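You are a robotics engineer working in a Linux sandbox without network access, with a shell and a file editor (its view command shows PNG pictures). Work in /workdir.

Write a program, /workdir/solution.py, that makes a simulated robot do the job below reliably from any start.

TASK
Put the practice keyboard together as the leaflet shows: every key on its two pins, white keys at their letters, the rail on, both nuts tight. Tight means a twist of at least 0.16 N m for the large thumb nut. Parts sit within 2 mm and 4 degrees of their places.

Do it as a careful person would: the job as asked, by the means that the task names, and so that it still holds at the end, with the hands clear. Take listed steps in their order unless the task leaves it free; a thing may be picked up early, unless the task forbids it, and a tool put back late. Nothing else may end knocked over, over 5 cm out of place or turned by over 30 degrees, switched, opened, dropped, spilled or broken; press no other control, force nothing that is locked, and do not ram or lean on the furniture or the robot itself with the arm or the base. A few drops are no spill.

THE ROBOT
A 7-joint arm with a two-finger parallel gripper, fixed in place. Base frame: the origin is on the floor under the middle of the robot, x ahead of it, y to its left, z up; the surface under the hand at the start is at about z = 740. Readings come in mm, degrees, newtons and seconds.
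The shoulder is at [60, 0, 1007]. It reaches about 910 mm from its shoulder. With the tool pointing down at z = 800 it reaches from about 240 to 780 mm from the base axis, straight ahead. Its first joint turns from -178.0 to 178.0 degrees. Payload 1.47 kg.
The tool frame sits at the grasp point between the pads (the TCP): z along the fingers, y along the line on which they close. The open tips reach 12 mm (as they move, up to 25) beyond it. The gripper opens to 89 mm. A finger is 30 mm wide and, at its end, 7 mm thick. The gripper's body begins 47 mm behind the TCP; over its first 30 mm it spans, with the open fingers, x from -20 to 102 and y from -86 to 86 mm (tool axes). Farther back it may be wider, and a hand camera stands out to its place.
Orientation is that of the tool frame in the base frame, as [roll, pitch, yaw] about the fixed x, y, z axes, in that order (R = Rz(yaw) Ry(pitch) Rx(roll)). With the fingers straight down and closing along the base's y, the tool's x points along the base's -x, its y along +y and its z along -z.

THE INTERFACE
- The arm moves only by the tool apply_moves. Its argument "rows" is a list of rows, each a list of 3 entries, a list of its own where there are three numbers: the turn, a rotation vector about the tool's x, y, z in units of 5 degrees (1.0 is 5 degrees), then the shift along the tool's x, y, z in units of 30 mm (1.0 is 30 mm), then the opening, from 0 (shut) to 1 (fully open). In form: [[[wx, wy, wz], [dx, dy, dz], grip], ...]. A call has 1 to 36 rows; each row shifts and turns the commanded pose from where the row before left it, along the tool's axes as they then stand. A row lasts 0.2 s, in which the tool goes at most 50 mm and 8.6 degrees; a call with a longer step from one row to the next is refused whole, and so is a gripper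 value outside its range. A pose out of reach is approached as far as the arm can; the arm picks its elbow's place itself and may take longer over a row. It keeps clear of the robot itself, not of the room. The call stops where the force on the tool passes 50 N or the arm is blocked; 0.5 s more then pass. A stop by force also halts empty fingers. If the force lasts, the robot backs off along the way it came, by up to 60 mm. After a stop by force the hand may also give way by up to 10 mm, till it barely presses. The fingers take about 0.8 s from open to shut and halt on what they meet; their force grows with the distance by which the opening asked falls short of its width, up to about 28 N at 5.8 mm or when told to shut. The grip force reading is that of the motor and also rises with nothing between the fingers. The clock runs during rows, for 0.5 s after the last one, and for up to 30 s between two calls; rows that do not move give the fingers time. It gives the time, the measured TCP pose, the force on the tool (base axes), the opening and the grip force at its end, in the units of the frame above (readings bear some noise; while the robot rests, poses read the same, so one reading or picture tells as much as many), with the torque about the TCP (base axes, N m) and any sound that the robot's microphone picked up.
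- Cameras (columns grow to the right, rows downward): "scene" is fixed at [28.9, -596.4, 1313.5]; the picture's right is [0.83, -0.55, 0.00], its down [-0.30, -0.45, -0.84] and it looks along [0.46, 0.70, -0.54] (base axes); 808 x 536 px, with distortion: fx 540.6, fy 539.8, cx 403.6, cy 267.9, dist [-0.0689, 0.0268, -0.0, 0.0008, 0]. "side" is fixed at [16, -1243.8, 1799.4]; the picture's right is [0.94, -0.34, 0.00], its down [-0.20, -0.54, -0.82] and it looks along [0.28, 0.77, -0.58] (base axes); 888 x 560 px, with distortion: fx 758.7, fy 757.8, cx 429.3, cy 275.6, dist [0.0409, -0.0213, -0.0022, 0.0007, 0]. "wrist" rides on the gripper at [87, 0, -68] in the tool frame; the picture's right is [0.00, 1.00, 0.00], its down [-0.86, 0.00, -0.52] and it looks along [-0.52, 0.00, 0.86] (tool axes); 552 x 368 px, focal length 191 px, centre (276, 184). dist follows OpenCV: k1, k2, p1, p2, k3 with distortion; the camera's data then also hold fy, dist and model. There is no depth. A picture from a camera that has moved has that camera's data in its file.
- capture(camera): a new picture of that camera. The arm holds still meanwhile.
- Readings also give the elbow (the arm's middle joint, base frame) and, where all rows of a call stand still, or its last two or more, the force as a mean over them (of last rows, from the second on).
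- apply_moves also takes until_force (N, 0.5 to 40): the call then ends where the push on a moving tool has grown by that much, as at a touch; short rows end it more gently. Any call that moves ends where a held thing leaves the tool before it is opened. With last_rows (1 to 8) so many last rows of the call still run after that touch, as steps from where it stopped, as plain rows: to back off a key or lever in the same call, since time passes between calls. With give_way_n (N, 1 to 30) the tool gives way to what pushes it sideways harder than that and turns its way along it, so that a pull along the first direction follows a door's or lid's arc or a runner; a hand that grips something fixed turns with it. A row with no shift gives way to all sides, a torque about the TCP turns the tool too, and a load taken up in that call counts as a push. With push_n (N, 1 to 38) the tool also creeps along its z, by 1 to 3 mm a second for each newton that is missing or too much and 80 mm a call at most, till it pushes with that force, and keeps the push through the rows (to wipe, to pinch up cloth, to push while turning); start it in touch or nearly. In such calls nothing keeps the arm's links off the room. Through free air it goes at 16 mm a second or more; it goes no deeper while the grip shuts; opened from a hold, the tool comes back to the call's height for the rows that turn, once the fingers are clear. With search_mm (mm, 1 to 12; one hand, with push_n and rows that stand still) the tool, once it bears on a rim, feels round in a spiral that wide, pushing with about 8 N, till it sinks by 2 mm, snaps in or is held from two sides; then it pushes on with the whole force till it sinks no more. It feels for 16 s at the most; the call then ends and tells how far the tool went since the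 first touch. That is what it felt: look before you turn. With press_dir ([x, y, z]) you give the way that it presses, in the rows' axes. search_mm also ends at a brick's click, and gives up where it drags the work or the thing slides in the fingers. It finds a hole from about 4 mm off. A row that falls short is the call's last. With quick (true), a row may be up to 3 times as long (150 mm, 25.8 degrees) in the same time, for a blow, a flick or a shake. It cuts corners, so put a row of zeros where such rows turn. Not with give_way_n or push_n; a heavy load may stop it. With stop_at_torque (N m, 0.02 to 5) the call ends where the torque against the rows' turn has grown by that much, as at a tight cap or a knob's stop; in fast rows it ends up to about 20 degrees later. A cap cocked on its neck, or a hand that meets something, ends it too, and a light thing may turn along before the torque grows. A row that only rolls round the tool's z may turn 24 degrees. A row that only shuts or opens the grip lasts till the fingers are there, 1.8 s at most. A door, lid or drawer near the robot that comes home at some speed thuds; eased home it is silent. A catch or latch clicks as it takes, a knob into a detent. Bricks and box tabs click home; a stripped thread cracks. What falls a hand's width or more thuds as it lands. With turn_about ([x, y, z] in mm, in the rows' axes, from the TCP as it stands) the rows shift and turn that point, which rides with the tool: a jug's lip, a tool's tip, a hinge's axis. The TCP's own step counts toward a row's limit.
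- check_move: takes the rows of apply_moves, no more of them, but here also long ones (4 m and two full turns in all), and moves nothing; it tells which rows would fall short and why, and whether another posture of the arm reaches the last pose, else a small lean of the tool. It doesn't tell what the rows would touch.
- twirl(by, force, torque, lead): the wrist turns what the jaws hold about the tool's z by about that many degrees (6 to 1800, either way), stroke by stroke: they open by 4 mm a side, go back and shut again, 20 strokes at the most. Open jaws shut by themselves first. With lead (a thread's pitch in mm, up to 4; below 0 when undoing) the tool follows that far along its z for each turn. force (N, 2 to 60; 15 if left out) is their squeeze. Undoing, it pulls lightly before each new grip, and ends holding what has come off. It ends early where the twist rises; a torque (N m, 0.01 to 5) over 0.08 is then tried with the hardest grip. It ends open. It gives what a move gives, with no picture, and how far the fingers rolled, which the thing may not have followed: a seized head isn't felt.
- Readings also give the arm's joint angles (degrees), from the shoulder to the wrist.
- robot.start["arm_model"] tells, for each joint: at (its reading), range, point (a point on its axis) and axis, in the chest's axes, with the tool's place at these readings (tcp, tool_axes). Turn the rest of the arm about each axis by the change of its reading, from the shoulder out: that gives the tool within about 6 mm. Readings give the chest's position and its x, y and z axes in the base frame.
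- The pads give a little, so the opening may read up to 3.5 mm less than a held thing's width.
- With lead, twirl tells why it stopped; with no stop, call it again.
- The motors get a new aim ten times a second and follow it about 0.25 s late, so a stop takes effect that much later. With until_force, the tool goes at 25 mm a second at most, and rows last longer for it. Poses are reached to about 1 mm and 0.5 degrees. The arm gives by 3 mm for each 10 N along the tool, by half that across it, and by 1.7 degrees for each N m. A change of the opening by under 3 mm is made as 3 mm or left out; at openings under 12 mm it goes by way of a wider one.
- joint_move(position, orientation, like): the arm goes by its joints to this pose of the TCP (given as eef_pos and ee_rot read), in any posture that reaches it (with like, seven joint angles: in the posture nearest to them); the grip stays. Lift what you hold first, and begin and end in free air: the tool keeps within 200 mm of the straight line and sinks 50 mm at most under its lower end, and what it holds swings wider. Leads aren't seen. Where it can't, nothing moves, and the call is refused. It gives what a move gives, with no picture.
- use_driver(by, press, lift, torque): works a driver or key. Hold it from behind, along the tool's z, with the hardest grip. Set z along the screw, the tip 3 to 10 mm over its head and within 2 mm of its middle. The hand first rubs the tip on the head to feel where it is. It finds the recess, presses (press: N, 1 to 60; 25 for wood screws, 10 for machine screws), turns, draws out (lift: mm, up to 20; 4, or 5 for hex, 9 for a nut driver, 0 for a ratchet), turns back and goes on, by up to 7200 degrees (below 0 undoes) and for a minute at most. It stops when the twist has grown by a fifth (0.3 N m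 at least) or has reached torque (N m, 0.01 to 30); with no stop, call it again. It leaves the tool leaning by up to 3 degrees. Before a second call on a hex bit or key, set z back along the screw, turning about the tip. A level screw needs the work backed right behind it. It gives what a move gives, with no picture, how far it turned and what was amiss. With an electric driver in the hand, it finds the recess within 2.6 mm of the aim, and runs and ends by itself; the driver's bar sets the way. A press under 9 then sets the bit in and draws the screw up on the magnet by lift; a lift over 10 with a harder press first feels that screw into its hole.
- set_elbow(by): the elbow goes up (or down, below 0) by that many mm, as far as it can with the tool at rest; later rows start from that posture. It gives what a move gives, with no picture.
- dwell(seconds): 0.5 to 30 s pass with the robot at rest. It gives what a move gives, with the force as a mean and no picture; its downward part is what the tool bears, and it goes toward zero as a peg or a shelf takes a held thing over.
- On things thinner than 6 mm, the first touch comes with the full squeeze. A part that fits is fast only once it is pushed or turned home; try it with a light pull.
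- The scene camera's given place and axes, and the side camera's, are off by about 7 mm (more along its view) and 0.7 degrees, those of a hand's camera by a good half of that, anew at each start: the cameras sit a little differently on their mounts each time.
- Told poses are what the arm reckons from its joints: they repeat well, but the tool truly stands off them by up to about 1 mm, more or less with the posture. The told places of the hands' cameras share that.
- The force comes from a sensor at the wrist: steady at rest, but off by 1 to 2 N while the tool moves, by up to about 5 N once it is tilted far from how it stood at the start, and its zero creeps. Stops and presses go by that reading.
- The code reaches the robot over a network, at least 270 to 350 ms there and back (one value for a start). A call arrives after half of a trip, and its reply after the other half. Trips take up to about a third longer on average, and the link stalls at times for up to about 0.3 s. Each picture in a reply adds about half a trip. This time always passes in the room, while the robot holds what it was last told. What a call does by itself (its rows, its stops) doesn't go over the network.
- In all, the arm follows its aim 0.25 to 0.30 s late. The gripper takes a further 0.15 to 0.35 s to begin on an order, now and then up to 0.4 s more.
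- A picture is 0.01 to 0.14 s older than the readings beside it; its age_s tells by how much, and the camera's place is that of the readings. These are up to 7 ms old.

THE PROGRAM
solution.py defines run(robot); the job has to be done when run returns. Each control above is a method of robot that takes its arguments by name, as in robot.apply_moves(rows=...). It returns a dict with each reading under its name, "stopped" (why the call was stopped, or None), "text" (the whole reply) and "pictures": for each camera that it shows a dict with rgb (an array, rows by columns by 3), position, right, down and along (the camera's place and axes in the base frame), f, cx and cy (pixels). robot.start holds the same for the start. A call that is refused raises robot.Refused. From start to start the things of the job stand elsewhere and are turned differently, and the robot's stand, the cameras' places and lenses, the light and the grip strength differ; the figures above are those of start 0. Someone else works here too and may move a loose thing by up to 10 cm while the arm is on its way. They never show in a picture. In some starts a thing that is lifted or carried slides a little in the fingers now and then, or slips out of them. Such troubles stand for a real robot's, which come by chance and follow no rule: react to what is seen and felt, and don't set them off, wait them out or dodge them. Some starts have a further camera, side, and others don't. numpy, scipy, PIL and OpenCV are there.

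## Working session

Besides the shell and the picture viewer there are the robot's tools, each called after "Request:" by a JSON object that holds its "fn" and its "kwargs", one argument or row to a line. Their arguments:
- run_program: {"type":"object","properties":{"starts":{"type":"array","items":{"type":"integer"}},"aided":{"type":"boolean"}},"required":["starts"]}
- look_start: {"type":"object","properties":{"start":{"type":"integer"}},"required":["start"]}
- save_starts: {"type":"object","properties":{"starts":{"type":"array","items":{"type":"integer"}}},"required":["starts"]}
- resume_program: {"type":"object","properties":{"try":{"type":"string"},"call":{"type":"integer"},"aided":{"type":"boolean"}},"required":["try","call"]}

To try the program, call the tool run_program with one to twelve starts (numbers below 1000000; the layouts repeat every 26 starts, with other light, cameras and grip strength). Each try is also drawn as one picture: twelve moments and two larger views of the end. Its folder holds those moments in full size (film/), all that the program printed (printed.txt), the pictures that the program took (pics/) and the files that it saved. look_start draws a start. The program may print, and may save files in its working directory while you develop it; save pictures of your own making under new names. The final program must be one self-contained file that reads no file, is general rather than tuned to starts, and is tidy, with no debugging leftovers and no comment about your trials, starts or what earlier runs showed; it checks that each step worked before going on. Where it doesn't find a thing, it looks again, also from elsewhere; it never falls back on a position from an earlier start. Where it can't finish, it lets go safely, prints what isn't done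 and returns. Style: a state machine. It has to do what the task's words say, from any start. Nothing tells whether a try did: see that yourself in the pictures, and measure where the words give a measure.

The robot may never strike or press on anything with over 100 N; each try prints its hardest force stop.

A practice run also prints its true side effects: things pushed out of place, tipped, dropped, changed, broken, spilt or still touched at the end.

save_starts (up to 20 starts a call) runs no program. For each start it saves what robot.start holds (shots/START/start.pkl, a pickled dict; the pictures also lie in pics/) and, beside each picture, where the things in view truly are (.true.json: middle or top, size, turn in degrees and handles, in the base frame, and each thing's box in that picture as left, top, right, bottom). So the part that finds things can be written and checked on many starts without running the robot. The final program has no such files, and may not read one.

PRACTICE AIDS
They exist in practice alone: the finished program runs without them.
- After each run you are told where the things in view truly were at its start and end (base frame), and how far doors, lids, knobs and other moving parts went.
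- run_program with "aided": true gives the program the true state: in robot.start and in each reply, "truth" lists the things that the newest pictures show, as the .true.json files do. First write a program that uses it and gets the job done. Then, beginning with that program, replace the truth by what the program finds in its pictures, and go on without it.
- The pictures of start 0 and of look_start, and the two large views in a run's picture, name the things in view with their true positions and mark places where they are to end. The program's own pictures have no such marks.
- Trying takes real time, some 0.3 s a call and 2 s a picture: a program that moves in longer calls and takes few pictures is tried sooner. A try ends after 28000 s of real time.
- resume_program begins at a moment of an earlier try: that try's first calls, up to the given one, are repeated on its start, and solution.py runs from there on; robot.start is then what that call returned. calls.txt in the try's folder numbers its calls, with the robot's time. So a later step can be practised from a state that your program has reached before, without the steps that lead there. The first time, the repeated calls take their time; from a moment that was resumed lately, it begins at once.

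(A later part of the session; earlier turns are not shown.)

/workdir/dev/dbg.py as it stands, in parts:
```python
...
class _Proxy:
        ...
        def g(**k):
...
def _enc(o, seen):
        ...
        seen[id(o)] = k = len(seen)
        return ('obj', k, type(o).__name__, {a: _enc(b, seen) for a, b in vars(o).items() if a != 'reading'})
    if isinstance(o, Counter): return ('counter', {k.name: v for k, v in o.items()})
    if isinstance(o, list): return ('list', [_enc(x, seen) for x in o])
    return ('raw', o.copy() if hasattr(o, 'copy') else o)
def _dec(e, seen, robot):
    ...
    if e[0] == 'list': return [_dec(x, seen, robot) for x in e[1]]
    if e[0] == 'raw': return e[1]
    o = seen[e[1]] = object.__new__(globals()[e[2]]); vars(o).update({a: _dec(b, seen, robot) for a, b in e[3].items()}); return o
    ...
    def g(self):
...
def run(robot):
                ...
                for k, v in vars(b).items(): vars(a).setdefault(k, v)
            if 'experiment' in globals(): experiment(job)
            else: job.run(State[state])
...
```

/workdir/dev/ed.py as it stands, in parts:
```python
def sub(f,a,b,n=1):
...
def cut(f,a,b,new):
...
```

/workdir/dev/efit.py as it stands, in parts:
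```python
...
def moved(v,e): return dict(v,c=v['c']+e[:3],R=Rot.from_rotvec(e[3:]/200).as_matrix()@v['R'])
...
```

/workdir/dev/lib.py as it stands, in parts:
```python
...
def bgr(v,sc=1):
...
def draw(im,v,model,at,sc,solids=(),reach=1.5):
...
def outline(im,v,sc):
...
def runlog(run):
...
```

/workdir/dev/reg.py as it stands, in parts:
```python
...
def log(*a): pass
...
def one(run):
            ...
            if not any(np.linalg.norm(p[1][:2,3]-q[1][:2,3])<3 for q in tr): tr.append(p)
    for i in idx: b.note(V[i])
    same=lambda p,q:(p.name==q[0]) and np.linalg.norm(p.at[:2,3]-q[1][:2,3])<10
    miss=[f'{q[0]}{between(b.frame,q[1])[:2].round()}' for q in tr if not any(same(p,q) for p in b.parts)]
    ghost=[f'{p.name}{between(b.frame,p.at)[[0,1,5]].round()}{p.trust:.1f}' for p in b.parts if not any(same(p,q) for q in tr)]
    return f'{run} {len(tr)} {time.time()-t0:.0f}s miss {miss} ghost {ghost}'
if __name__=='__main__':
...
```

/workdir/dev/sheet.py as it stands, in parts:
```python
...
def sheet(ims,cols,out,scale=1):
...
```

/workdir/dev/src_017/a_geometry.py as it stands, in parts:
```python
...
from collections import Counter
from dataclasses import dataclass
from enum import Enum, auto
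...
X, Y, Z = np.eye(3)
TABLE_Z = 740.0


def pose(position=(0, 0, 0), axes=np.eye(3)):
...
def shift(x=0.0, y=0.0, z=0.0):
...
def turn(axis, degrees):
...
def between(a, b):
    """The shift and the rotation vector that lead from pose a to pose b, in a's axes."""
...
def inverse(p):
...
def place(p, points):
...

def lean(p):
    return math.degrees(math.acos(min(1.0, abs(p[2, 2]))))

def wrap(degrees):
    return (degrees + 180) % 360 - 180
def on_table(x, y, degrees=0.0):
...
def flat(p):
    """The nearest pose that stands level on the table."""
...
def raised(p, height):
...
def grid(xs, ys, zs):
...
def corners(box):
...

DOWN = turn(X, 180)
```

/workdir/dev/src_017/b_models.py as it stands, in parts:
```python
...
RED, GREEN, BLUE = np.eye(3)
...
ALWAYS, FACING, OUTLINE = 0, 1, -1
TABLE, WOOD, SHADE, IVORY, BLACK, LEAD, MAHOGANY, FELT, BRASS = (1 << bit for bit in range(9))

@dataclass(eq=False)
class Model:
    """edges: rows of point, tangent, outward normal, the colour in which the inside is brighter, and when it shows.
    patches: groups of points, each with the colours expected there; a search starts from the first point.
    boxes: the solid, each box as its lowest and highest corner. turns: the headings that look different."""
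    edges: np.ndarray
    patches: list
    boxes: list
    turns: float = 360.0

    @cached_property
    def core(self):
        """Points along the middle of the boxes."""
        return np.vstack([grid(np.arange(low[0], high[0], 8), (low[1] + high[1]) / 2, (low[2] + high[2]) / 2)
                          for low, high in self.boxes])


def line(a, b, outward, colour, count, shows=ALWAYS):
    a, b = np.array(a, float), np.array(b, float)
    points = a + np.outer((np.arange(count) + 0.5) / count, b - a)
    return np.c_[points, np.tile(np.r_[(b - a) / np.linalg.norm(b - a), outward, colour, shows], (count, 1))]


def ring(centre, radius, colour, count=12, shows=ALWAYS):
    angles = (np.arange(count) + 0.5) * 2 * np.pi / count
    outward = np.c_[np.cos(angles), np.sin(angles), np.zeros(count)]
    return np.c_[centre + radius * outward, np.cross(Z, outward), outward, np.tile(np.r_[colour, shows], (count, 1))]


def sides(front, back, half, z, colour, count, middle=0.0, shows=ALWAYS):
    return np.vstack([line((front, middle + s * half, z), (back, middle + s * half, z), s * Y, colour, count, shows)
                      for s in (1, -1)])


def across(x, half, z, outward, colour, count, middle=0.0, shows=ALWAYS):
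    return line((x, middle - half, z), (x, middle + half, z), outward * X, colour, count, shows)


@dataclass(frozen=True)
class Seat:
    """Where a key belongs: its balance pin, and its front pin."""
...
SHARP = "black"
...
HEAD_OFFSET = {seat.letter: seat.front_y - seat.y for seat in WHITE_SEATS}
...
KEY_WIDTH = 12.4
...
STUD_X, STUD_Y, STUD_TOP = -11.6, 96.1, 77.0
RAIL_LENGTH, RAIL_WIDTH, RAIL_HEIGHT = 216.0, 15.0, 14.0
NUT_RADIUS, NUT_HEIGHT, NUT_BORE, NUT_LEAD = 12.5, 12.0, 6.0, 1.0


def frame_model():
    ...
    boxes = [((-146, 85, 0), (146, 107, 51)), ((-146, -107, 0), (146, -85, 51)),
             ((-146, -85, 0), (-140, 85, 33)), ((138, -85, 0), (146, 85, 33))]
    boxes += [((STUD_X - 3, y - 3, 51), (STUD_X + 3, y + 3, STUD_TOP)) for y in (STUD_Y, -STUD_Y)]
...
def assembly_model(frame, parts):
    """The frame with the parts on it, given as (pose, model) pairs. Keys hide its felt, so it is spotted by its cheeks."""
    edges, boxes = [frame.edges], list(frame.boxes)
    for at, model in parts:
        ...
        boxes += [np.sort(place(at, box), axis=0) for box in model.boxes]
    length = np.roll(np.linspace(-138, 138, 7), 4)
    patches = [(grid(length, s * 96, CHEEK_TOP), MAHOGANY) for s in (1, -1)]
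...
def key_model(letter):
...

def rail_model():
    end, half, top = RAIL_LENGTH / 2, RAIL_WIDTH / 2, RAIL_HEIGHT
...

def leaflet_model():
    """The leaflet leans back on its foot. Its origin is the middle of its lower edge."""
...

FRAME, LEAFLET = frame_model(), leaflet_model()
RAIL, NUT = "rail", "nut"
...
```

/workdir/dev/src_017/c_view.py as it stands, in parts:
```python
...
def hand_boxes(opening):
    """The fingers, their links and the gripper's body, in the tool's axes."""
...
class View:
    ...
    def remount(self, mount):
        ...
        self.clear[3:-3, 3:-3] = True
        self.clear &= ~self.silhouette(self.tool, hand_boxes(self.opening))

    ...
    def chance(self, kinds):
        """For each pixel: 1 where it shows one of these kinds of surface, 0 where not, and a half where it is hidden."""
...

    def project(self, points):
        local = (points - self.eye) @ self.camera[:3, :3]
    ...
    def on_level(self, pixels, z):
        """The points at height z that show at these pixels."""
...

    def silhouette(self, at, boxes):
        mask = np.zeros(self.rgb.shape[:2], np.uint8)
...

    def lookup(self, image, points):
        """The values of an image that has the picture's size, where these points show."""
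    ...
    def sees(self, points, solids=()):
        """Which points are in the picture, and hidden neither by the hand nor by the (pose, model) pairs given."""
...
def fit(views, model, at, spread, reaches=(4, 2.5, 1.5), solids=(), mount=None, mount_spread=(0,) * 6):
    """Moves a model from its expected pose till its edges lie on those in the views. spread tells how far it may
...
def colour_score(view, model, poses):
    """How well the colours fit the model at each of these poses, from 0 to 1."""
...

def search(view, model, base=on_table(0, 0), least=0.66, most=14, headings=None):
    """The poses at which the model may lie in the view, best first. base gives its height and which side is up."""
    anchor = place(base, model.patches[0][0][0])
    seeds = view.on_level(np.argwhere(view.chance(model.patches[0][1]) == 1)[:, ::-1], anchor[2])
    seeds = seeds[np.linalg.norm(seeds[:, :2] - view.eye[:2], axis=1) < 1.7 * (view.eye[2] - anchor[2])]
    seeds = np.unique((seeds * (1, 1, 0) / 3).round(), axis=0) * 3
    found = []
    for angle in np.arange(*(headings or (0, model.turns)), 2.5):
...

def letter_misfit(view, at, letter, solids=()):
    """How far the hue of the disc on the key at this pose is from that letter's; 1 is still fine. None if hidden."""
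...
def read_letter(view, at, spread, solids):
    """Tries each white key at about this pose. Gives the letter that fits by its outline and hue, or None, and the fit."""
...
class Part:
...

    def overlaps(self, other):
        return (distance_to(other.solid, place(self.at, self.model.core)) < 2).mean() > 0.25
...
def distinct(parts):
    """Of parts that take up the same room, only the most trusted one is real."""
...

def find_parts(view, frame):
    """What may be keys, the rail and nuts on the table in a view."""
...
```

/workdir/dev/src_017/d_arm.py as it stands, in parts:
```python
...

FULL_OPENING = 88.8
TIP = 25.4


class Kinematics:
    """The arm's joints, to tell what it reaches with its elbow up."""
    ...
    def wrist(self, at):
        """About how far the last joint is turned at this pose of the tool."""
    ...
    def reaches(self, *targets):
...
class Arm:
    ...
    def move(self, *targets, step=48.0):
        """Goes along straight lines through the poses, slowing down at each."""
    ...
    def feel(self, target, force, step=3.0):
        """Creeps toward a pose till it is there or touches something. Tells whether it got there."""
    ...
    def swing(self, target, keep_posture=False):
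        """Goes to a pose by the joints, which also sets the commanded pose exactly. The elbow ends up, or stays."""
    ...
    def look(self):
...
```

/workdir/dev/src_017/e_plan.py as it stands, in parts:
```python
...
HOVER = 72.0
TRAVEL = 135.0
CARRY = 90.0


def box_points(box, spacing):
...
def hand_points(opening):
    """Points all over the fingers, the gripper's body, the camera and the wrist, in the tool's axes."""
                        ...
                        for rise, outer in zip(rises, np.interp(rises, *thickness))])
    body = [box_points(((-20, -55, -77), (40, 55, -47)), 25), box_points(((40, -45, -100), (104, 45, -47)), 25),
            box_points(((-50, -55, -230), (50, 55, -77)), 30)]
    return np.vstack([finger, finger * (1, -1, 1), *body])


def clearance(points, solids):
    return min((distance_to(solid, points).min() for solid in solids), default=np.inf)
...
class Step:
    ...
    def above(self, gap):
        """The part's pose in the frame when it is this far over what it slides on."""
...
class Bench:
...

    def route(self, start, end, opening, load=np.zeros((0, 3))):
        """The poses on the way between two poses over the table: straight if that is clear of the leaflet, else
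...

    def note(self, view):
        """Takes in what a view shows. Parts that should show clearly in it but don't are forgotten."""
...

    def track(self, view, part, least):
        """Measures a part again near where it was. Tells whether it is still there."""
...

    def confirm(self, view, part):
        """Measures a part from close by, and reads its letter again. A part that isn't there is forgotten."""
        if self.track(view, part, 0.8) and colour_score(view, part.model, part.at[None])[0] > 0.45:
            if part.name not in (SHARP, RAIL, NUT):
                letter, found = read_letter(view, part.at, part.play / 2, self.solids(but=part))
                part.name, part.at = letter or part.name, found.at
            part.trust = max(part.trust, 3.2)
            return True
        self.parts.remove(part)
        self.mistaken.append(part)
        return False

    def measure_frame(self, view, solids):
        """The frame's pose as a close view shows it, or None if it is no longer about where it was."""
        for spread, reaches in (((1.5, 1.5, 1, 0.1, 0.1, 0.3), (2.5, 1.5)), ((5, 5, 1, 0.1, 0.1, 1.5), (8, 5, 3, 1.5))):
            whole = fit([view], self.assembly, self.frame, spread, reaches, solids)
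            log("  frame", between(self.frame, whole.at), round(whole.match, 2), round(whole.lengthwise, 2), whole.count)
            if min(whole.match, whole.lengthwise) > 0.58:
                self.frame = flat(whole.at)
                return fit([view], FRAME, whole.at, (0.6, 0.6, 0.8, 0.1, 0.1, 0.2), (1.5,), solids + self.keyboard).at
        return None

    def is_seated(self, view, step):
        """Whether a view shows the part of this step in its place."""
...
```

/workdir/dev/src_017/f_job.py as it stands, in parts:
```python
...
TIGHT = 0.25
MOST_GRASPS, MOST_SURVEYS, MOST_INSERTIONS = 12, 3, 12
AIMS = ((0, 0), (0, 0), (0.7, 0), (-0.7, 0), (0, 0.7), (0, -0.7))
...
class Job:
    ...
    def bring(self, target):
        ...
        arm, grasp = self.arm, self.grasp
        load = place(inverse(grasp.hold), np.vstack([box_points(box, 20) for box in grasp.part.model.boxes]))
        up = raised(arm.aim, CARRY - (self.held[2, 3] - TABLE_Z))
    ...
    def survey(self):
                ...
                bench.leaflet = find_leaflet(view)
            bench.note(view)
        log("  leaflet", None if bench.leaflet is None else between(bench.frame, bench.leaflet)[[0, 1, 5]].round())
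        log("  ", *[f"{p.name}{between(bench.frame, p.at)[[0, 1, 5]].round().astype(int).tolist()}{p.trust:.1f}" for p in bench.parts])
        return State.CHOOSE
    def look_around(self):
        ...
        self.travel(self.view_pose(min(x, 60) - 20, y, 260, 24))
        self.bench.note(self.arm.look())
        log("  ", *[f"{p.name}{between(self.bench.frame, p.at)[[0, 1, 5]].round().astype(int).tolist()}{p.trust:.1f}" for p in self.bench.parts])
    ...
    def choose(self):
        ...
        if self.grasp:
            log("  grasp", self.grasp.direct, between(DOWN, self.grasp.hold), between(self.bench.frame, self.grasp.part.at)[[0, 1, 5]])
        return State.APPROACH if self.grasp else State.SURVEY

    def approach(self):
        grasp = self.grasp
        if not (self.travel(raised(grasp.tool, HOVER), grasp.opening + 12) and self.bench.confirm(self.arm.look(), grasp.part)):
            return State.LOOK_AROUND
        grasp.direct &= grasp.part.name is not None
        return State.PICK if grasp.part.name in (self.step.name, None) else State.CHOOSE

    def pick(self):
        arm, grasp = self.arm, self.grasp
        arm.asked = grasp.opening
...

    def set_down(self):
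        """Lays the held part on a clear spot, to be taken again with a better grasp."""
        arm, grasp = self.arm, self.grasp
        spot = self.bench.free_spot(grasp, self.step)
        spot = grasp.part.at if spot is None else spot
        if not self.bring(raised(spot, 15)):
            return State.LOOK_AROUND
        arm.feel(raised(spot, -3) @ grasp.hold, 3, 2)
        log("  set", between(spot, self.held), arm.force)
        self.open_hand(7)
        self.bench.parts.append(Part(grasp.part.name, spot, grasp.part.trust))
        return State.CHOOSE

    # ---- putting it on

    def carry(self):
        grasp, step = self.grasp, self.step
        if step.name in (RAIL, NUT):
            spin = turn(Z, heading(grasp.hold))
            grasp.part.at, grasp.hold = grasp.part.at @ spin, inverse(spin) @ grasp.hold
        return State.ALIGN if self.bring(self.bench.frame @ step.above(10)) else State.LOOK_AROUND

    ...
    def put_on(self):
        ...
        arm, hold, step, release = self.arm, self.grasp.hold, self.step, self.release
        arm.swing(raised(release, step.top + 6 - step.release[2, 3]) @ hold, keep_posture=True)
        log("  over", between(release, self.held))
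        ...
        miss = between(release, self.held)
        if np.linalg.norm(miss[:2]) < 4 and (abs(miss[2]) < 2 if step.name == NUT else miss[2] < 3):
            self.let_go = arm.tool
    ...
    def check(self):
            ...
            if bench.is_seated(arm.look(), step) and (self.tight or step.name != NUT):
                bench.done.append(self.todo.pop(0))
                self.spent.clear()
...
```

View /workdir/v/a.png

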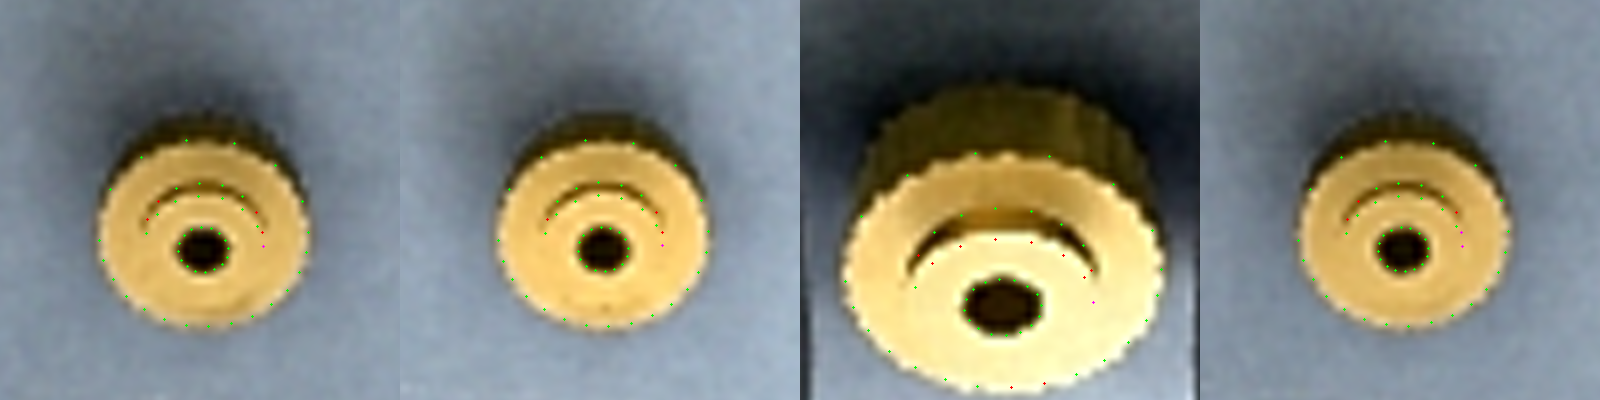

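```bash
cd /workdir/dev; python - <<'EOF'
from ed import *
# ---------------- geometry
cut('a_geometry.py','def lean(p):','def wrap','')
sub('a_geometry.py','from dataclasses import dataclass','from dataclasses import dataclass, field')
sub('a_geometry.py','TABLE_Z = 740.0\n','TABLE_Z = 740.0\nFULL_OPENING, TIP, FINGER_HALF = 88.8, 25.4, 15.0\n')
sub('d_arm.py','''FULL_OPENING = 88.8
TIP = 25.4


''','\n')
sub('a_geometry.py','DOWN = turn(X, 180)\n','''DOWN = turn(X, 180)


def tips_at(x, y, z, spin=0.0, pitch=0.0, roll=0.0):
    """A pose of the tool with its fingertips round a point. A pitch above 0 lifts the camera."""
    return shift(x, y, z) @ turn(Z, spin) @ DOWN @ turn(Y, pitch) @ turn(X, roll) @ shift(z=-TIP)
''')
# ---------------- models
sub('b_models.py','''@dataclass(frozen=True)
class Seat''','''def moved(at, edges):
    points, tangents, normals, looks = np.hsplit(edges, [3, 6, 9])
    return np.c_[place(at, points), tangents @ at[:3, :3].T, normals @ at[:3, :3].T, looks]


@dataclass(frozen=True)
class Seat''')
cut('b_models.py','    edges, boxes = [frame.edges], list(frame.boxes)','    length = np.roll','''    edges = [frame.edges] + [moved(at, model.edges) for at, model in parts]
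    boxes = frame.boxes + [np.sort(place(at, box), axis=0) for at, model in parts for box in model.boxes]
''')
sub('b_models.py','NUT_RADIUS, NUT_HEIGHT, NUT_BORE, NUT_LEAD = 12.5, 12.0, 6.0, 1.0','NUT_RADIUS, NUT_HEIGHT, NUT_BORE, NUT_LEAD = 12.5, 12.0, 6.0, 1.0\nCOLLAR_RADIUS, COLLAR_HEIGHT = 7.5, 3.0')
cut('b_models.py','def rail_model():','def leaflet_model','''def fallen_key_model(letter, side):
    """A key on its side, with its top toward that side of y and the middle of its stick over x."""
    def along(front, back, height, z, colour, count, shows=ALWAYS):
        y = side * (height - 9)
        return line((front, y, z), (back, y, z), np.sign(y) * Y, colour, count, shows)

    def box(front, back, heights, low=0.0, high=KEY_WIDTH - 0.7):
        return np.sort([(front, side * (heights[0] - 9), low), (back, side * (heights[1] - 9), high)], axis=0)

    top = KEY_WIDTH
    front, lead, tail = (-110, 76.4, 110) if letter == SHARP else (-145, 92.5, 126)
    edges = [along(-92, tail - 2, 0, top, RED, 30), along(15, lead - 4, 18, top, RED, 14),
             along(-11, 11, 26.8, top, RED, 8), across(tail, 8, top, 1, RED, 8)]
    edges += [across(end * 12, 3, top, end, RED, 6, side * 13.5) for end in (1, -1)]
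    boxes = [box(max(front, -110), tail - 1, (0.5, 17.3)), box(-11.5, 11.5, (17, 26))]
    patches = [(np.vstack([(40, 0, top), grid(np.linspace(-85, tail - 8, 8), (-4, 4), top)]), WOOD),
               (grid((-7, 0, 7), side * np.array([12.5, 14.5]), top), WOOD),
               (grid((front - 16, front - 10, tail + 10, tail + 16), (-4, 4), top / 2), ~WOOD)]
    if letter == SHARP:
        edges += [along(-106, -15, 18, top, RED, 16), across(front, 8, top, -1, RED, 8)]
        boxes.append(box(-108, -51, (17, 30), 1.5, top - 1.5))
        patches.append((grid(np.linspace(-100, -58, 4), side * np.array([13, 17]), top - 1.5), BLACK | LEAD))
    else:
        head = top / 2 + 11.3 - side * HEAD_OFFSET[letter]
        edges += [along(-90, -35, 19.5, top, GREEN, 10), along(-143, -98, 0, head, RED, 8),
                  along(-143, -98, 19.5, head, GREEN, 8), across(front, 8, head, -1, RED, 8)]
        boxes.append(box(-144, -97, (0.5, 18.5), head - 22.6, head - 0.7))
        patches.append((grid(np.linspace(-138, -102, 4), (-4, 4), head), WOOD))
    return Model(np.vstack(edges), patches, boxes)


def rail_model(fallen=False):
    """Where the rail has fallen on its side, its holes look sideways."""
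    end, half, top = (RAIL_LENGTH / 2, RAIL_HEIGHT / 2, RAIL_WIDTH) if fallen else (RAIL_LENGTH / 2, RAIL_WIDTH / 2, RAIL_HEIGHT)
    edges = [sides(2 - end, end - 2, half, top, RED - BLUE, 30, shows=OUTLINE)]
    edges.append(sides(2 - end, end - 2, half, 0, RED - BLUE, 15, shows=FACING))
    for s in (1, -1):
        edges += [across(s * end, 6, top, s, RED - BLUE, 5, shows=OUTLINE), across(s * end, 6, 0, s, RED - BLUE, 5, shows=FACING)]
        edges += [] if fallen else [ring((s * STUD_Y, 0, top), 3.5, -2 * RED)]
    patches = [(grid((0, -20, 20, -40, 40), (0, -3, 3), top), MAHOGANY)]
    patches += [(grid(s * np.array([60, 75, 88, 104]), (-3, 3), top), MAHOGANY) for s in (1, -1)]
    patches += [(grid(np.linspace(-95, 95, 8), s * 22, top / 2), TABLE | WOOD | IVORY) for s in (1, -1)]
    patches += [(grid(s * np.array([118, 124]), (-3, 3), top / 2), ~MAHOGANY) for s in (1, -1)]
    return Model(np.vstack(edges), patches, [((1 - end, 0.6 - half, 0.3), (end - 1, half - 0.6, top - 0.6))], 180.0)


def nut_model(flipped=False):
    """The nut stands on its collar. Where it is flipped, the collar shows on top."""
    top, rim = (0, 0, NUT_HEIGHT), (0, 0, NUT_HEIGHT - COLLAR_HEIGHT * flipped)
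    edges = [ring(rim, NUT_RADIUS, RED - BLUE, 28, OUTLINE), ring(rim, NUT_RADIUS, RED, 14, FACING), ring(top, 2.95, -RED, 16)]
    if flipped:
        edges += [ring(top, COLLAR_RADIUS, RED, 14, FACING), ring(rim, COLLAR_RADIUS, -RED, 14, FACING)]
    patches = [(ring(rim, 8, RED)[:, :3], BRASS | WOOD),
               (ring((0, 0, NUT_HEIGHT / 2), 22, RED)[:, :3], ~(BRASS | WOOD | SHADE))]
    return Model(np.vstack(edges), patches, [((-8, -8, 0.5), (8, 8, rim[2] - 0.5))], 1.0)


def nut_on_edge_model():
    """The nut standing on its rim like a wheel, with its collar toward +y."""
    def arc(y, radius, outward):
        edges = moved(shift(0, y, NUT_RADIUS) @ turn(X, 90), ring((0, 0, 0), radius, RED - BLUE, 32, OUTLINE))
        edges[:, 6:9] = outward * Y
        return edges[edges[:, 2] > NUT_RADIUS + 0.4 * radius]

    half = NUT_HEIGHT / 2
    edges = [arc(-half, NUT_RADIUS, -1), arc(half, COLLAR_RADIUS, 1)]
    edges += [across(s * NUT_RADIUS, 3.5, NUT_RADIUS, s, RED - BLUE, 4, -1.5) for s in (1, -1)]
    patches = [(grid((0, -4, 4, -8, 8), (-1.5, -3.5, 0.5), 22), BRASS | WOOD | SHADE),
               (grid((-10, 0, 10), (-17, 17), NUT_RADIUS), TABLE), (grid((-22, 22), (-4, 0, 4), NUT_RADIUS), TABLE)]
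    return Model(np.vstack(edges), patches, [((-8, 0.5 - half, 0.5), (8, half - COLLAR_HEIGHT - 0.5, 21))])


''')
cut('b_models.py','FRAME, LEAFLET = frame_model()','','''@dataclass(eq=False)
class Posture:
    """A way in which a part can lie on the table. The model shows it so, and stands off a level pose by base.
    Fingers that close across it, at any of the places along it, meet its width.
    turnings: the ways to bring it nearer upright, each as the tool's pose on it, the width that the fingers
    meet there, and the turn that the tool then makes."""
    model: Model
    width: float
    places: tuple = (0,)
    turnings: list = field(default_factory=list)
    base: np.ndarray = field(default_factory=pose)


def key_postures(letter):
    """A fallen key is taken by the two ends of its button and swung up. A white one rests on its head and its tail."""
    postures = [Posture(key_model(letter), KEY_WIDTH, (0, -30, 30, -60, 60))]
    for side in (1, -1):
        slope = 0.0 if letter == SHARP else (5.1 + side * HEAD_OFFSET[letter]) / 222
        swing_up = tips_at(0, side * 25.3, 4.5 - 60 * slope, side * 90, -10), 24.0, turn(Y, 75)
        postures.append(Posture(fallen_key_model(letter, side), 18.0, (30, -30, 50), [swing_up],
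                                shift(z=126 * slope) @ turn(Y, math.degrees(slope))))
    return postures


def rail_postures():
    """A fallen rail is taken by its upper edge and rolled till it tips onto the next face."""
    places = (0, -30, 30, -60, 60)
    rolls = [(tips_at(0, 0, 10.8, spin), RAIL_HEIGHT, turn(X, roll)) for spin in (0, 180) for roll in (55, -55)]
    return [Posture(rail_model(), RAIL_WIDTH, places), Posture(rail_model(fallen=True), RAIL_HEIGHT, places, rolls)]


def nut_postures():
    """A flipped nut is stood on its rim, and from there it is tipped onto its collar."""
    stand = [(turn(Z, spin) @ tips_at(6.3, 0, 15.4, 0, 63), 2 * NUT_RADIUS, turn(Y, -90)) for spin in range(0, 360, 30)]
    tip = [(tips_at(0, 0, 16, spin), NUT_HEIGHT, turn(X, roll)) for spin, roll in ((0, -42), (180, 42))]
    return [Posture(nut_model(), 2 * NUT_RADIUS), Posture(nut_model(flipped=True), 2 * NUT_RADIUS, turnings=stand),
            Posture(nut_on_edge_model(), NUT_HEIGHT, turnings=tip)]


FRAME, LEAFLET = frame_model(), leaflet_model()
RAIL, NUT = "rail", "nut"
UPRIGHT = 0
POSTURES = {RAIL: rail_postures(), NUT: nut_postures(), **{letter: key_postures(letter) for letter in [SHARP, *HEAD_OFFSET]}}
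MODELS = {name: postures[UPRIGHT].model for name, postures in POSTURES.items()}
''')
# ---------------- vision
sub('c_view.py','''    def project(self, points):''','''    @cached_property
    def table(self):
        """The pixels within the table's outline."""
        blue = cv2.morphologyEx((self.chance(TABLE) == 1).astype(np.uint8), cv2.MORPH_OPEN, np.ones((7, 7)))
        _, labels, stats, _ = cv2.connectedComponentsWithStats(blue)
        wide = np.argwhere((stats[labels, cv2.CC_STAT_AREA] > 1000) & (blue > 0))[:, ::-1].astype(np.int32)
        return cv2.fillConvexPoly(np.zeros_like(blue), cv2.convexHull(wide), 1) > 0 if len(wide) else blue > 0

    def is_near(self, points):
        """Which points are seen steeply enough to tell much about them."""
        return np.linalg.norm(points[:, :2] - self.eye[:2], axis=1) < 1.7 * (self.eye[2] - points[:, 2])

    def project(self, points):''')
sub('c_view.py','''def search(view, model, base=on_table(0, 0), least=0.66, most=14, headings=None):
    """The poses at which the model may lie in the view, best first. base gives its height and which side is up."""
    anchor = place(base, model.patches[0][0][0])
    seeds = view.on_level(np.argwhere(view.chance(model.patches[0][1]) == 1)[:, ::-1], anchor[2])
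    seeds = seeds[np.linalg.norm(seeds[:, :2] - view.eye[:2], axis=1) < 1.7 * (view.eye[2] - anchor[2])]
    seeds = np.unique((seeds * (1, 1, 0) / 3).round(), axis=0) * 3
''','''def search(view, model, base=on_table(0, 0), least=0.66, most=14, headings=None, where=True):
    """The poses at which the model may lie in the view, best first. base gives its height and tilt, where the pixels to try."""
    anchor = place(base, model.patches[0][0][0])
    seeds = view.on_level(np.argwhere((view.chance(model.patches[0][1]) == 1) & where)[:, ::-1], anchor[2])
    seeds = np.unique((seeds[view.is_near(seeds)] * (1, 1, 0) / 3).round(), axis=0) * 3
''')
cut('c_view.py','@dataclass(eq=False)\nclass Part:','    def overlaps','''@dataclass(eq=False)
class Part:
    """A loose part as last seen. A white key whose letter has not been read has no name. lie picks its posture."""
    name: str
    at: np.ndarray
    lie: int = UPRIGHT
    trust: float = 0.0

    @property
    def posture(self):
        return POSTURES[self.name or "D"][self.lie]

    @property
    def model(self):
        return self.posture.model

    @property
    def solid(self):
        return self.at, self.model

    @property
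    def play(self):
        """How far it may be off along and about its axes when it is looked at again."""
        return np.array([4, 4, 0, 0, 0, 3 * (self.model.turns > 1)])

    def lookalikes(self):
        """The part as it is thought to lie, and in the postures that look much the same from afar."""
        if self.name not in (RAIL, NUT):
            return [self]
        return [self] + [Part(self.name, self.at @ turn(Z, spin), lie, self.trust) for lie, posture in enumerate(POSTURES[self.name])
                         for spin in np.arange(0, posture.model.turns, 180) if spin or lie != self.lie]

''')
cut('c_view.py','def find_parts(view, frame):','','''def find_parts(view, solids, sought):
    """What may be keys, the rail and nuts on the table, beside the (pose, model) pairs given. The sought kind
    of part is also looked for in the postures in which it may have fallen."""
    where = view.table.copy()
    for at, model in solids:
        where &= ~view.silhouette(at, [(np.min(model.boxes, axis=(0, 1)), np.max(model.boxes, axis=(0, 1)) * (1, 1, 0.6))]
                                  if model is not LEAFLET else model.boxes)
    kinds = [(name, UPRIGHT) for name in (SHARP, None, RAIL, NUT)]
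    kinds += [(sought, lie) for lie in {RAIL: (), NUT: (2,)}.get(sought, (1, 2))]
    parts = []
    for name, lie in kinds:
        posture = POSTURES[name or "D"][lie]
        for at in search(view, posture.model, on_table(0, 0) @ posture.base, where=where):
            part = Part(name, at, lie)
            if name is None:
                part.name, found = read_letter(view, at, part.play, solids)
            else:
                found = fit([view], part.model, at, part.play, solids=solids)
            score = colour_score(view, part.model, found.at[None])[0]
            if score > 0.72 and found.match > 0.45 and view.sees(place(found.at, part.model.core), solids).mean() > 0.4:
                parts.append(Part(part.name, found.at, lie, 2 * score + found.match + 0.3 * bool(part.name)))
    return parts
''')
EOF
cat > z2.py <<'EOF'
from reg import *
V,D=runlog('017_start2'); fr=D['frame']
for run,idx in (('017_start2',(54,55,56,57,60,61,62,65,66,67)),('018_start2',range(6))):
  V,D2=runlog(run); ims=[]
  for i in idx:
    v=V[i]; out=[]
    for lie in (1,2):
        P=POSTURES['G'][lie]
        for at in search(v,P.model,on_table(0,0)@P.base,where=v.table):
            f=fit([v],P.model,at,(4,4,0,0,0,3),solids=[(fr,FRAME)]); sc=colour_score(v,P.model,f.at[None])[0]
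            if sc>.6 and f.match>.4: out.append((lie,between(fr,f.at)[[0,1,5]].round().tolist(),round(float(sc),2),round(float(f.match),2),round(float(f.lengthwise),2)))
            if run[2]=='8' and f.match>.7: ims.append(draw(bgr(v,2),v,P.model,f.at,2,[(fr,FRAME)]))
    print(run,i,out)
sheet(ims[:4],2,'/workdir/v/a.png')
EOF
python z2.py
```

```text
017_start2 54 [(1, [35.0, -53.0, -116.0], 0.71, 0.43, 0.76), (2, [-61.0, 152.0, 4.0], 1.0, 0.98, 1.0)]
017_start2 55 [(2, [-60.0, 151.0, 4.0], 1.0, 0.93, 1.0), (2, [-145.0, 146.0, -178.0], 0.68, 0.47, 0.0)]
017_start2 56 [(1, [-61.0, 152.0, -176.0], 0.66, 0.68, 0.43), (2, [-60.0, 151.0, 4.0], 1.0, 0.95, 1.0)]
017_start2 57 [(2, [-135.0, 143.0, -172.0], 0.64, 0.6, 0.0), (2, [-60.0, 152.0, 4.0], 0.77, 1.0, 1.0)]
017_start2 60 [(2, [-60.0, 151.0, 4.0], 1.0, 1.0, 1.0)]
017_start2 61 [(1, [-61.0, 152.0, -176.0], 0.66, 0.71, 0.43), (2, [-60.0, 152.0, 4.0], 1.0, 1.0, 1.0), (2, [27.0, -50.0, -68.0], 0.73, 0.47, 0.9)]
017_start2 62 [(1, [-61.0, 150.0, -172.0], 0.79, 0.78, 0.6), (2, [28.0, -46.0, -124.0], 0.78, 0.44, 0.92), (2, [-62.0, 150.0, -173.0], 0.77, 0.59, 0.0)]
017_start2 65 [(2, [-60.0, 151.0, 4.0], 1.0, 0.95, 1.0)]
017_start2 66 [(1, [-61.0, 152.0, -176.0], 0.66, 0.66, 0.43), (2, [-60.0, 152.0, 4.0], 1.0, 0.98, 1.0), (2, [-89.0, 148.0, -175.0], 0.67, 0.57, 0.29)]
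017_start2 67 [(2, [-88.0, 148.0, -172.0], 0.67, 0.52, 0.29), (2, [-60.0, 152.0, 4.0], 0.88, 1.0, 1.0), (2, [-172.0, 138.0, -171.0], 0.66, 0.52, 0.15), (2, [-132.0, 143.0, -172.0], 0.64, 0.6, 0.35), (2, [-110.0, 146.0, -172.0], 0.61, 0.58, 0.22)]
018_start2 0 [(2, [-65.0, 151.0, 4.0], 0.79, 0.8, 0.29)]
018_start2 1 [(2, [-61.0, 151.0, 4.0], 0.68, 1.0, 1.0)]
018_start2 2 [(1, [26.0, -68.0, -85.0], 0.78, 0.45, 0.4), (2, [29.0, -60.0, -83.0], 0.71, 0.4, 1.0)]
018_start2 3 []
018_start2 4 [(1, [-60.0, 146.0, 1.0], 0.68, 0.42, 0.3)]
018_start2 5 [(2, [-60.0, 152.0, 4.0], 0.92, 0.97, 0.93)]
```

```bash
cd /workdir/dev; python - <<'EOF'
from ed import *
sub('b_models.py','''             ((-146, -85, 0), (-140, 85, 33)), ((138, -85, 0), (146, 85, 33))]''','''             ((-146, -85, 0), (-140, 85, 33)), ((138, -85, 0), (146, 85, 33)), ((-140, -85, 0), (138, 85, 8))]''')
cut('c_view.py','    def silhouette(self, at, boxes):','    def lookup','''    def silhouette(self, boxes):
        """The pixels that these boxes cover, each given with its pose."""
        mask = np.zeros(self.rgb.shape[:2], np.uint8)
        for at, box in boxes:
            cv2.fillConvexPoly(mask, cv2.convexHull(self.project(place(at, corners(box))).round().astype(np.int32)), 1)
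        return mask > 0

    def beside(self, solids):
        """The pixels that neither the hand nor these (pose, model) pairs cover."""
        return self.clear & ~self.silhouette((at, box) for at, model in solids for box in model.boxes)

''')
sub('c_view.py','~self.silhouette(self.tool, hand_boxes(self.opening))','~self.silhouette((self.tool, box) for box in hand_boxes(self.opening))')
cut('c_view.py','    where = view.table.copy()','    kinds = [(name','')
sub('c_view.py','''    parts = []
    for name, lie in kinds:''','''    parts, where = [], view.table & view.beside(solids)
    for name, lie in kinds:''')
sub('c_view.py','{RAIL: (), NUT: (2,)}.get(sought, (1, 2))','{RAIL: (), NUT: (ON_EDGE,)}.get(sought, (1, 2))')
sub('b_models.py','UPRIGHT = 0\n','UPRIGHT, ON_EDGE = 0, 2\n')
sub('c_view.py','''def letter_misfit(''','''def find_leaning(view, model, level, solids):
    """Fits a part that may lie partly on something else, near the level pose at which it seems to lie."""
    starts = (level @ shift(z=z) @ turn(Y, pitch) for z, pitch in product((8, 18), (0, -7, 7)))
    fits = [fit([view], model, start, (8, 8, 8, 4, 5, 3), (14, 9, 6, 4, 2.5, 1.5), solids) for start in starts]
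    return max(fits, key=lambda found: min(found.match, found.lengthwise))


def letter_misfit(''')

# ---------------- planning
cut('e_plan.py','    body = [box_points','    return np.vstack([finger','''    body = [((-25, -55, -140), (32, 55, -47)), ((-50, -50, -290), (50, 50, -140)),
            ((-60, -20, -122), (-25, 20, -76)), ((40, -20, -112), (113, 20, -80)), ((72, -20, -80), (102, 20, -59))]
''')
sub('e_plan.py','finger * (1, -1, 1), *body])','finger * (1, -1, 1), *(box_points(box, 25) for box in body)])')
sub('e_plan.py','''def clearance(points''','''def outline(model, spacing=10):
    return np.vstack([box_points(box, spacing) for box in model.boxes])


def clearance(points''')
sub('e_plan.py','CARRY = 90.0\n','CARRY = 90.0\nCELL, CELLS = 5.0, 400\n')
cut('e_plan.py','@dataclass(eq=False)\nclass Grasp:','    def route(','''@dataclass(eq=False)
class Grasp:
    """The tool's pose on a part. With a direct grasp the part can be put on. With others it is set down again,
    after the tool has made the turning, if there is one. Of two grasps, the one with the lower rank is better."""
    part: Part
    hold: np.ndarray
    width: float
    rank: float = 0.0
    direct: bool = False
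    turning: np.ndarray = None

    @property
    def tool(self):
        return self.part.at @ self.hold

    @property
    def opening(self):
        return self.width + 7

    def laid_at(self, spot):
        """The part's pose when it is set down at a level pose on the table."""
        if self.turning is None:
            return spot @ self.part.posture.base
        at = pose(spot[:3, 3], (spot @ self.hold @ self.turning @ inverse(self.hold))[:3, :3])
        lowest = min(place(at, outline(self.part.model))[:, 2].min(), place(at @ self.hold, hand_points(self.opening))[:, 2].min() - 2)
        return raised(at, TABLE_Z - lowest)


def best_grasps(part, step):
    """The grasps with which a part can be put on or, if it has fallen over, turned."""
    if part.lie != UPRIGHT:
        return [Grasp(part, hold, width, 0.5, turning=turning) for hold, width, turning in part.posture.turnings]
    spins = {RAIL: (0, 180), NUT: range(0, 360, 15)}.get(part.name, [0])
    return [Grasp(part, tips_at(step.grip_x, 0, step.grip_z, spin), part.posture.width, direct=True) for spin in spins]


def other_grasps(part):
    """Ever more slanted and off-centre grasps, with which a part can only be moved."""
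    width, is_round, grasps = part.posture.width, part.model.turns == 1, []
    slants = ((0, 0), (10, 0), (20, 0), (30, 0)) + (((45, 0),) if part.name == NUT else ((30, 12), (30, 20)))
    for rank, ((pitch, roll), x) in enumerate(product(slants, part.posture.places), 1):
        z = 3 + FINGER_HALF * math.sin(math.radians(pitch)) + (width / 2 + 10) * math.sin(math.radians(roll))
        corner = (FINGER_HALF * math.cos(math.radians(pitch)) - 3) * (part.name == NUT)
        for spin, p, r in product(range(0, 360, 15 if is_round else 180), {pitch, -pitch}, {roll, -roll}):
            grasps.append(Grasp(part, shift(x) @ turn(Z, spin) @ tips_at(np.sign(p) * corner, 0, z, 0, p, r), width, rank))
    return grasps


class Bench:
    """What is known of the things on the table, and the ways between them."""

    def __init__(self, kinematics):
        self.kinematics = kinematics
        self.frame, self.leaflet, self.assembly = None, None, assembly_model(FRAME, [])
        self.parts, self.mistaken, self.done = [], [], []
        self.free = np.zeros((CELLS, CELLS), bool)

    @property
    def keyboard(self):
        return [(self.frame, self.assembly)]

    @property
    def furniture(self):
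        return [] if self.leaflet is None else [(self.leaflet, LEAFLET)]

    def solids(self, but=None):
        return self.keyboard + [part.solid for part in self.parts if part is not but]

    def add(self, step):
        self.done.append(step)
        self.assembly = assembly_model(FRAME, [(step.rest, step.model) for step in self.done])

    @staticmethod
    def cells(points):
        """Where points lie in the map that tells on which parts of the table nothing unknown was seen."""
        return tuple(np.clip((points[:, :2] / CELL).round().astype(int) + CELLS // 2, 0, CELLS - 1).T)

    def has_room(self, tool, grasp):
        """Whether the hand can come down to this pose from above."""
        points = np.vstack([place(raised(tool, height), hand_points(grasp.opening)) for height in (0, 20, HOVER)])
        return (points[:, 2].min() > TABLE_Z + 1.5 and clearance(points, self.furniture) > 10
                and clearance(points[points[:, 2] < TABLE_Z + 100], self.solids(but=grasp.part)) > 1.5
                and self.kinematics.reaches(tool, raised(tool, CARRY)))

    def plan_grasp(self, parts, step):
        """The best grasp on any of these parts, or None."""
        grasps = [grasp for part in parts for grasp in best_grasps(part, step) + other_grasps(part)]
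        grasps.sort(key=lambda grasp: (grasp.rank, abs(self.kinematics.wrist(grasp.tool))
                                       + np.linalg.norm(grasp.tool[:3, 3] - self.frame[:3, 3])))
        return next((grasp for grasp in grasps if self.has_room(grasp.tool, grasp)
                     and (grasp.turning is None or self.free_spot(grasp, step) is not None)), None)

    def free_spot(self, grasp, step):
        """A pose in which a held part can be set down, and then be taken with a better grasp; or None.
        It lies in a clear lane beside the frame or, failing that, near where the part lay."""
        part, side = grasp.part, np.sign(between(self.frame, grasp.part.at)[1])
        lanes = [(self.frame @ shift(x, s * y) @ turn(Z, spin), 20)
                 for spin, x, s, y in product((0, 180), (20, 70, -30, 120), (side, -side), range(180, 620, 10))]
        nearby = [(flat(part.at) @ shift(x, s * y), 6) for x, y, s in product((0, 40, -40), range(0, 50, 5), (1, -1))]
        points, solids = outline(part.model), self.solids(but=part) + self.furniture
        for spot, margin in lanes + nearby:
            at = grasp.laid_at(spot)
            if self.free[self.cells(place(spot, points * (1, 2, 0)))].mean() > 0.96 \\
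                    and clearance(place(at, points), solids) > margin and self.has_room(at @ grasp.hold, grasp):
                then = best_grasps(Part(part.name, at, part.lie), step)
                if grasp.turning is not None or any(self.has_room(better.tool, replace(better, part=part)) for better in then):
                    return at
        return None

''')
sub('a_geometry.py','import dataclass, field','import dataclass, field, replace')
cut('e_plan.py','    def note(self, view):','    def track(','''    def note(self, view, sought):
        """Takes in what a view shows. Parts that should show clearly in it but don't are forgotten."""
        kept = []
        for part in self.parts:
            core, others = place(part.at, part.model.core), self.solids(but=part) + self.furniture
            there = fit([view], part.model, part.at, part.play, solids=others).at
            if (view.sees(core, others) & view.is_near(core)).mean() < 0.7 or colour_score(view, part.model, there[None])[0] > 0.6:
                kept.append(part)
        found = [new for new in find_parts(view, self.keyboard + self.furniture, sought)
                 if not any((new.name, new.lie) == (old.name, old.lie) and np.abs(between(old.at, new.at)).max() < 8 for old in self.mistaken)]
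        for new, old in product(found, kept):
            if new.name is None and old.name in HEAD_OFFSET and old.lie == UPRIGHT and new.overlaps(old):
                new.name = old.name
        self.parts = distinct(kept + found)
        self.map_table(view)

    def map_table(self, view):
        """Marks as free where the view shows the bare table and where known parts lie, and as taken where it shows something else."""
        points = grid(*[(np.arange(CELLS) - CELLS // 2) * CELL] * 2, TABLE_Z)
        open_view = cv2.erode(view.beside(self.solids() + self.furniture).astype(np.uint8), np.ones((5, 5))) > 0
        points = points[view.is_near(points) & view.lookup(open_view, points)]
        self.free[self.cells(points)] = view.lookup(view.chance(TABLE), points) == 1
        for part in self.parts:
            self.free[self.cells(place(part.at, box_points(np.multiply((np.min(part.model.boxes, (0, 1)), np.max(part.model.boxes, (0, 1))), (1, 1, 0)) + ((-6, -8, 0), (6, 8, 0)), 3)))] = True

''')
cut('e_plan.py','    def confirm(self, view, part):','    def measure_frame','''    def confirm(self, view, part):
        """Measures a part from close by, and sees how it lies and what its letter is. A part that isn't there is forgotten."""
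        solids, from_above = self.solids(but=part), np.linalg.norm(view.eye[:2] - part.at[:2, 3]) < 55
        fits = {guess: fit([view], guess.model, guess.at, guess.play, (8, 5, 3, 1.5), solids)
                for guess in ([part] if from_above else part.lookalikes())}
        best = max(fits, key=lambda guess: fits[guess].match + 0.03 * (guess is part))
        found = fits[best]
        log("  confirm", *[f"{g.lie}:{f.match:.2f}/{f.lengthwise:.2f}" for g, f in fits.items()], between(part.at, found.at)[[0, 1, 5]], found.count)
        if found.match < 0.8 and part.name != NUT:
            leaning = find_leaning(view, best.model, best.at, solids)
            log("  leaning", between(part.at, leaning.at), round(leaning.match, 2), round(leaning.lengthwise, 2), leaning.count)
            found = leaning if min(leaning.match, leaning.lengthwise) > 0.8 else found
        if found.match < 0.8 or colour_score(view, best.model, found.at[None])[0] < 0.45:
            self.parts.remove(part)
            self.mistaken.append(part)
            return False
        part.at, part.lie, part.trust = found.at, best.lie, max(part.trust, 3.2)
        if part.name not in (SHARP, RAIL, NUT) and part.lie == UPRIGHT:
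            letter, found = read_letter(view, part.at, part.play / 2, solids)
            part.name, part.at = letter or part.name, found.at
        return True

''')
# ---------------- job
sub('f_job.py','MOST_GRASPS, MOST_SURVEYS, MOST_INSERTIONS = 12, 3, 12','MOST_GRASPS, MOST_SURVEYS, MOST_INSERTIONS = 24, 3, 12')
sub('f_job.py','np.vstack([box_points(box, 20) for box in grasp.part.model.boxes])','outline(grasp.part.model, 20)')
sub('f_job.py','bench.note(view)','bench.note(view, self.step.name)')
sub('f_job.py','self.bench.note(self.arm.look())','self.bench.note(self.arm.look(), self.step.name)')
sub('f_job.py','f"{p.name}{between','f"{p.name}{\'~\' * p.lie}{between',0)
sub('f_job.py','log("  grasp", self.grasp.direct,','log("  grasp", self.grasp.rank, self.grasp.part.lie,')
cut('f_job.py','    def approach(self):','    def pick(','''    def approach(self):
        grasp, lie = self.grasp, self.grasp.part.lie
        if not (self.travel(raised(grasp.tool, HOVER), grasp.opening + 12) and self.bench.confirm(self.arm.look(), grasp.part)):
            return State.LOOK_AROUND
        grasp.direct &= grasp.part.name is not None
        as_planned = grasp.part.name in (self.step.name, None) and grasp.part.lie == lie
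        return State.PICK if as_planned and np.linalg.norm(between(self.arm.aim, grasp.tool)[3:]) < 20 else State.CHOOSE

''')
cut('f_job.py','    def set_down(self):','    # ---- putting it on','''    def set_down(self):
        """Lays the held part on a clear spot: turned nearer upright, or as it lay, to be taken with a better grasp."""
        arm, grasp, bench = self.arm, self.grasp, self.bench
        for _ in range(3):
            spot = bench.free_spot(grasp, self.step)
            spot = grasp.part.at if spot is None else spot
            if not self.bring(raised(spot, 36)):
                return State.LOOK_AROUND
            arm.feel(raised(spot, -6) @ grasp.hold, 3, 2.5)
            log("  set", between(bench.frame, spot)[[0, 1, 5]], between(spot, self.held), self.held[2, 3] - spot[2, 3], arm.force, arm.opening)
            if self.held[2, 3] < spot[2, 3] + 8:
                break
            bench.free[bench.cells(place(spot, outline(grasp.part.model, 3) * (1, 3, 1)))] = False
        self.open_hand(7 if grasp.turning is None else 4)
        arm.move(arm.aim @ shift(z=-25), step=10)
        if grasp.turning is not None:
            return State.LOOK_AROUND
        bench.parts.append(replace(grasp.part, at=spot))
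        return State.CHOOSE

''')
sub('f_job.py','''        return State.ALIGN if self.bring(self.bench.frame @ step.above(10)) else State.LOOK_AROUND''','''        if self.bring(self.bench.frame @ step.above(10)):
            return State.ALIGN
        return State.LOOK_AROUND if self.let_go is None else State.CHECK''')
sub('f_job.py','''        arm.swing(raised(release, step.top + 6''','''        self.let_go = release @ hold
        arm.swing(raised(release, step.top + 6''')
sub('f_job.py','(abs(miss[2]) < 2 if step.name == NUT else miss[2] < 3)','(-4.5 < miss[2] < 2 if step.name == NUT else miss[2] < 3)')
sub('f_job.py','bench.done.append(self.todo.pop(0))','bench.add(self.todo.pop(0))')
s=open('dbg.py').read()
s=s.replace("""            if 'experiment' in globals()""","""            for p in job.bench.parts + job.bench.mistaken + ([job.grasp.part] if job.grasp else []): vars(p).setdefault('lie', 0)
            job.bench.assembly = assembly_model(FRAME, [(s.rest, s.model) for s in job.bench.done])
            if 'experiment' in globals()""")
s=s.replace("if a != 'reading'}","if a not in ('reading', 'assembly')}")
s=s.replace("    return ('raw', o.copy() if hasattr","    if isinstance(o, np.ndarray) and o.dtype == bool: return ('bits', np.packbits(o), o.shape)\n    return ('raw', o.copy() if hasattr")
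s=s.replace("    if e[0] == 'raw'","    if e[0] == 'bits': return np.unpackbits(e[1]).reshape(e[2]) > 0\n    if e[0] == 'raw'")
open('dbg.py','w').write(s)
s=open('reg.py').read().replace('b.note(V[i])','b.note(V[i],SHARP)').replace("f'{p.name}{between","f'{p.name}{\"~\"*p.lie}{between").replace("same=lambda p,q:(p.name==q[0])","same=lambda p,q:(p.name==q[0]) and p.lie==0")
s=s.replace("    return f'{run} {len","    cv2.imwrite(f'/workdir/v/free_{run}.png',b.free[150:400].astype(np.uint8)[::-1,::-1]*255)\n    return f'{run} {len").replace('Pool(4)','Pool(2)')
open('reg.py','w').write(s)
EOF
./mk.sh dbg.py; python names.py; OMP_NUM_THREADS=1 python reg.py 016 017; python - <<'EOF'
from lib import *
sheet([cv2.imread(f) for f in sorted(glob.glob('/workdir/v/free_*.png'))[:12]],4,'/workdir/v/a.png')
EOF
```

```text
1550 /workdir/solution.py
undefined {'experiment'}
unused ['_', '__getattr__', '__init__', 'align', 'approach', 'calibrate', 'carry', 'check', 'choose', 'follow_frame', 'look_around', 'pick', 'put_on', 'retake', 'retreat', 'survey', 'tighten']
016_start13 15 10s miss [] ghost []
016_start16 15 11s miss [] ghost []
017_start1 15 11s miss [] ghost []
017_start11 15 10s miss [] ghost []
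017_start12 15 12s miss [] ghost []
017_start14 15 11s miss [] ghost []
017_start2 15 10s miss [] ghost []
017_start3 15 9s miss ['E[ 31. 304.]', 'rail[307. 273.]'] ghost []
017_start4 15 9s miss ['black[-72. 214.]'] ghost []
017_start5 15 10s miss ['rail[165. 252.]'] ghost ['rail[159. 194.  83.]2.6']
017_start6 15 13s miss [] ghost []
017_start7 15 10s miss [] ghost []
017_start8 15 11s miss [] ghost []
017_start9 15 12s miss [] ghost []
```

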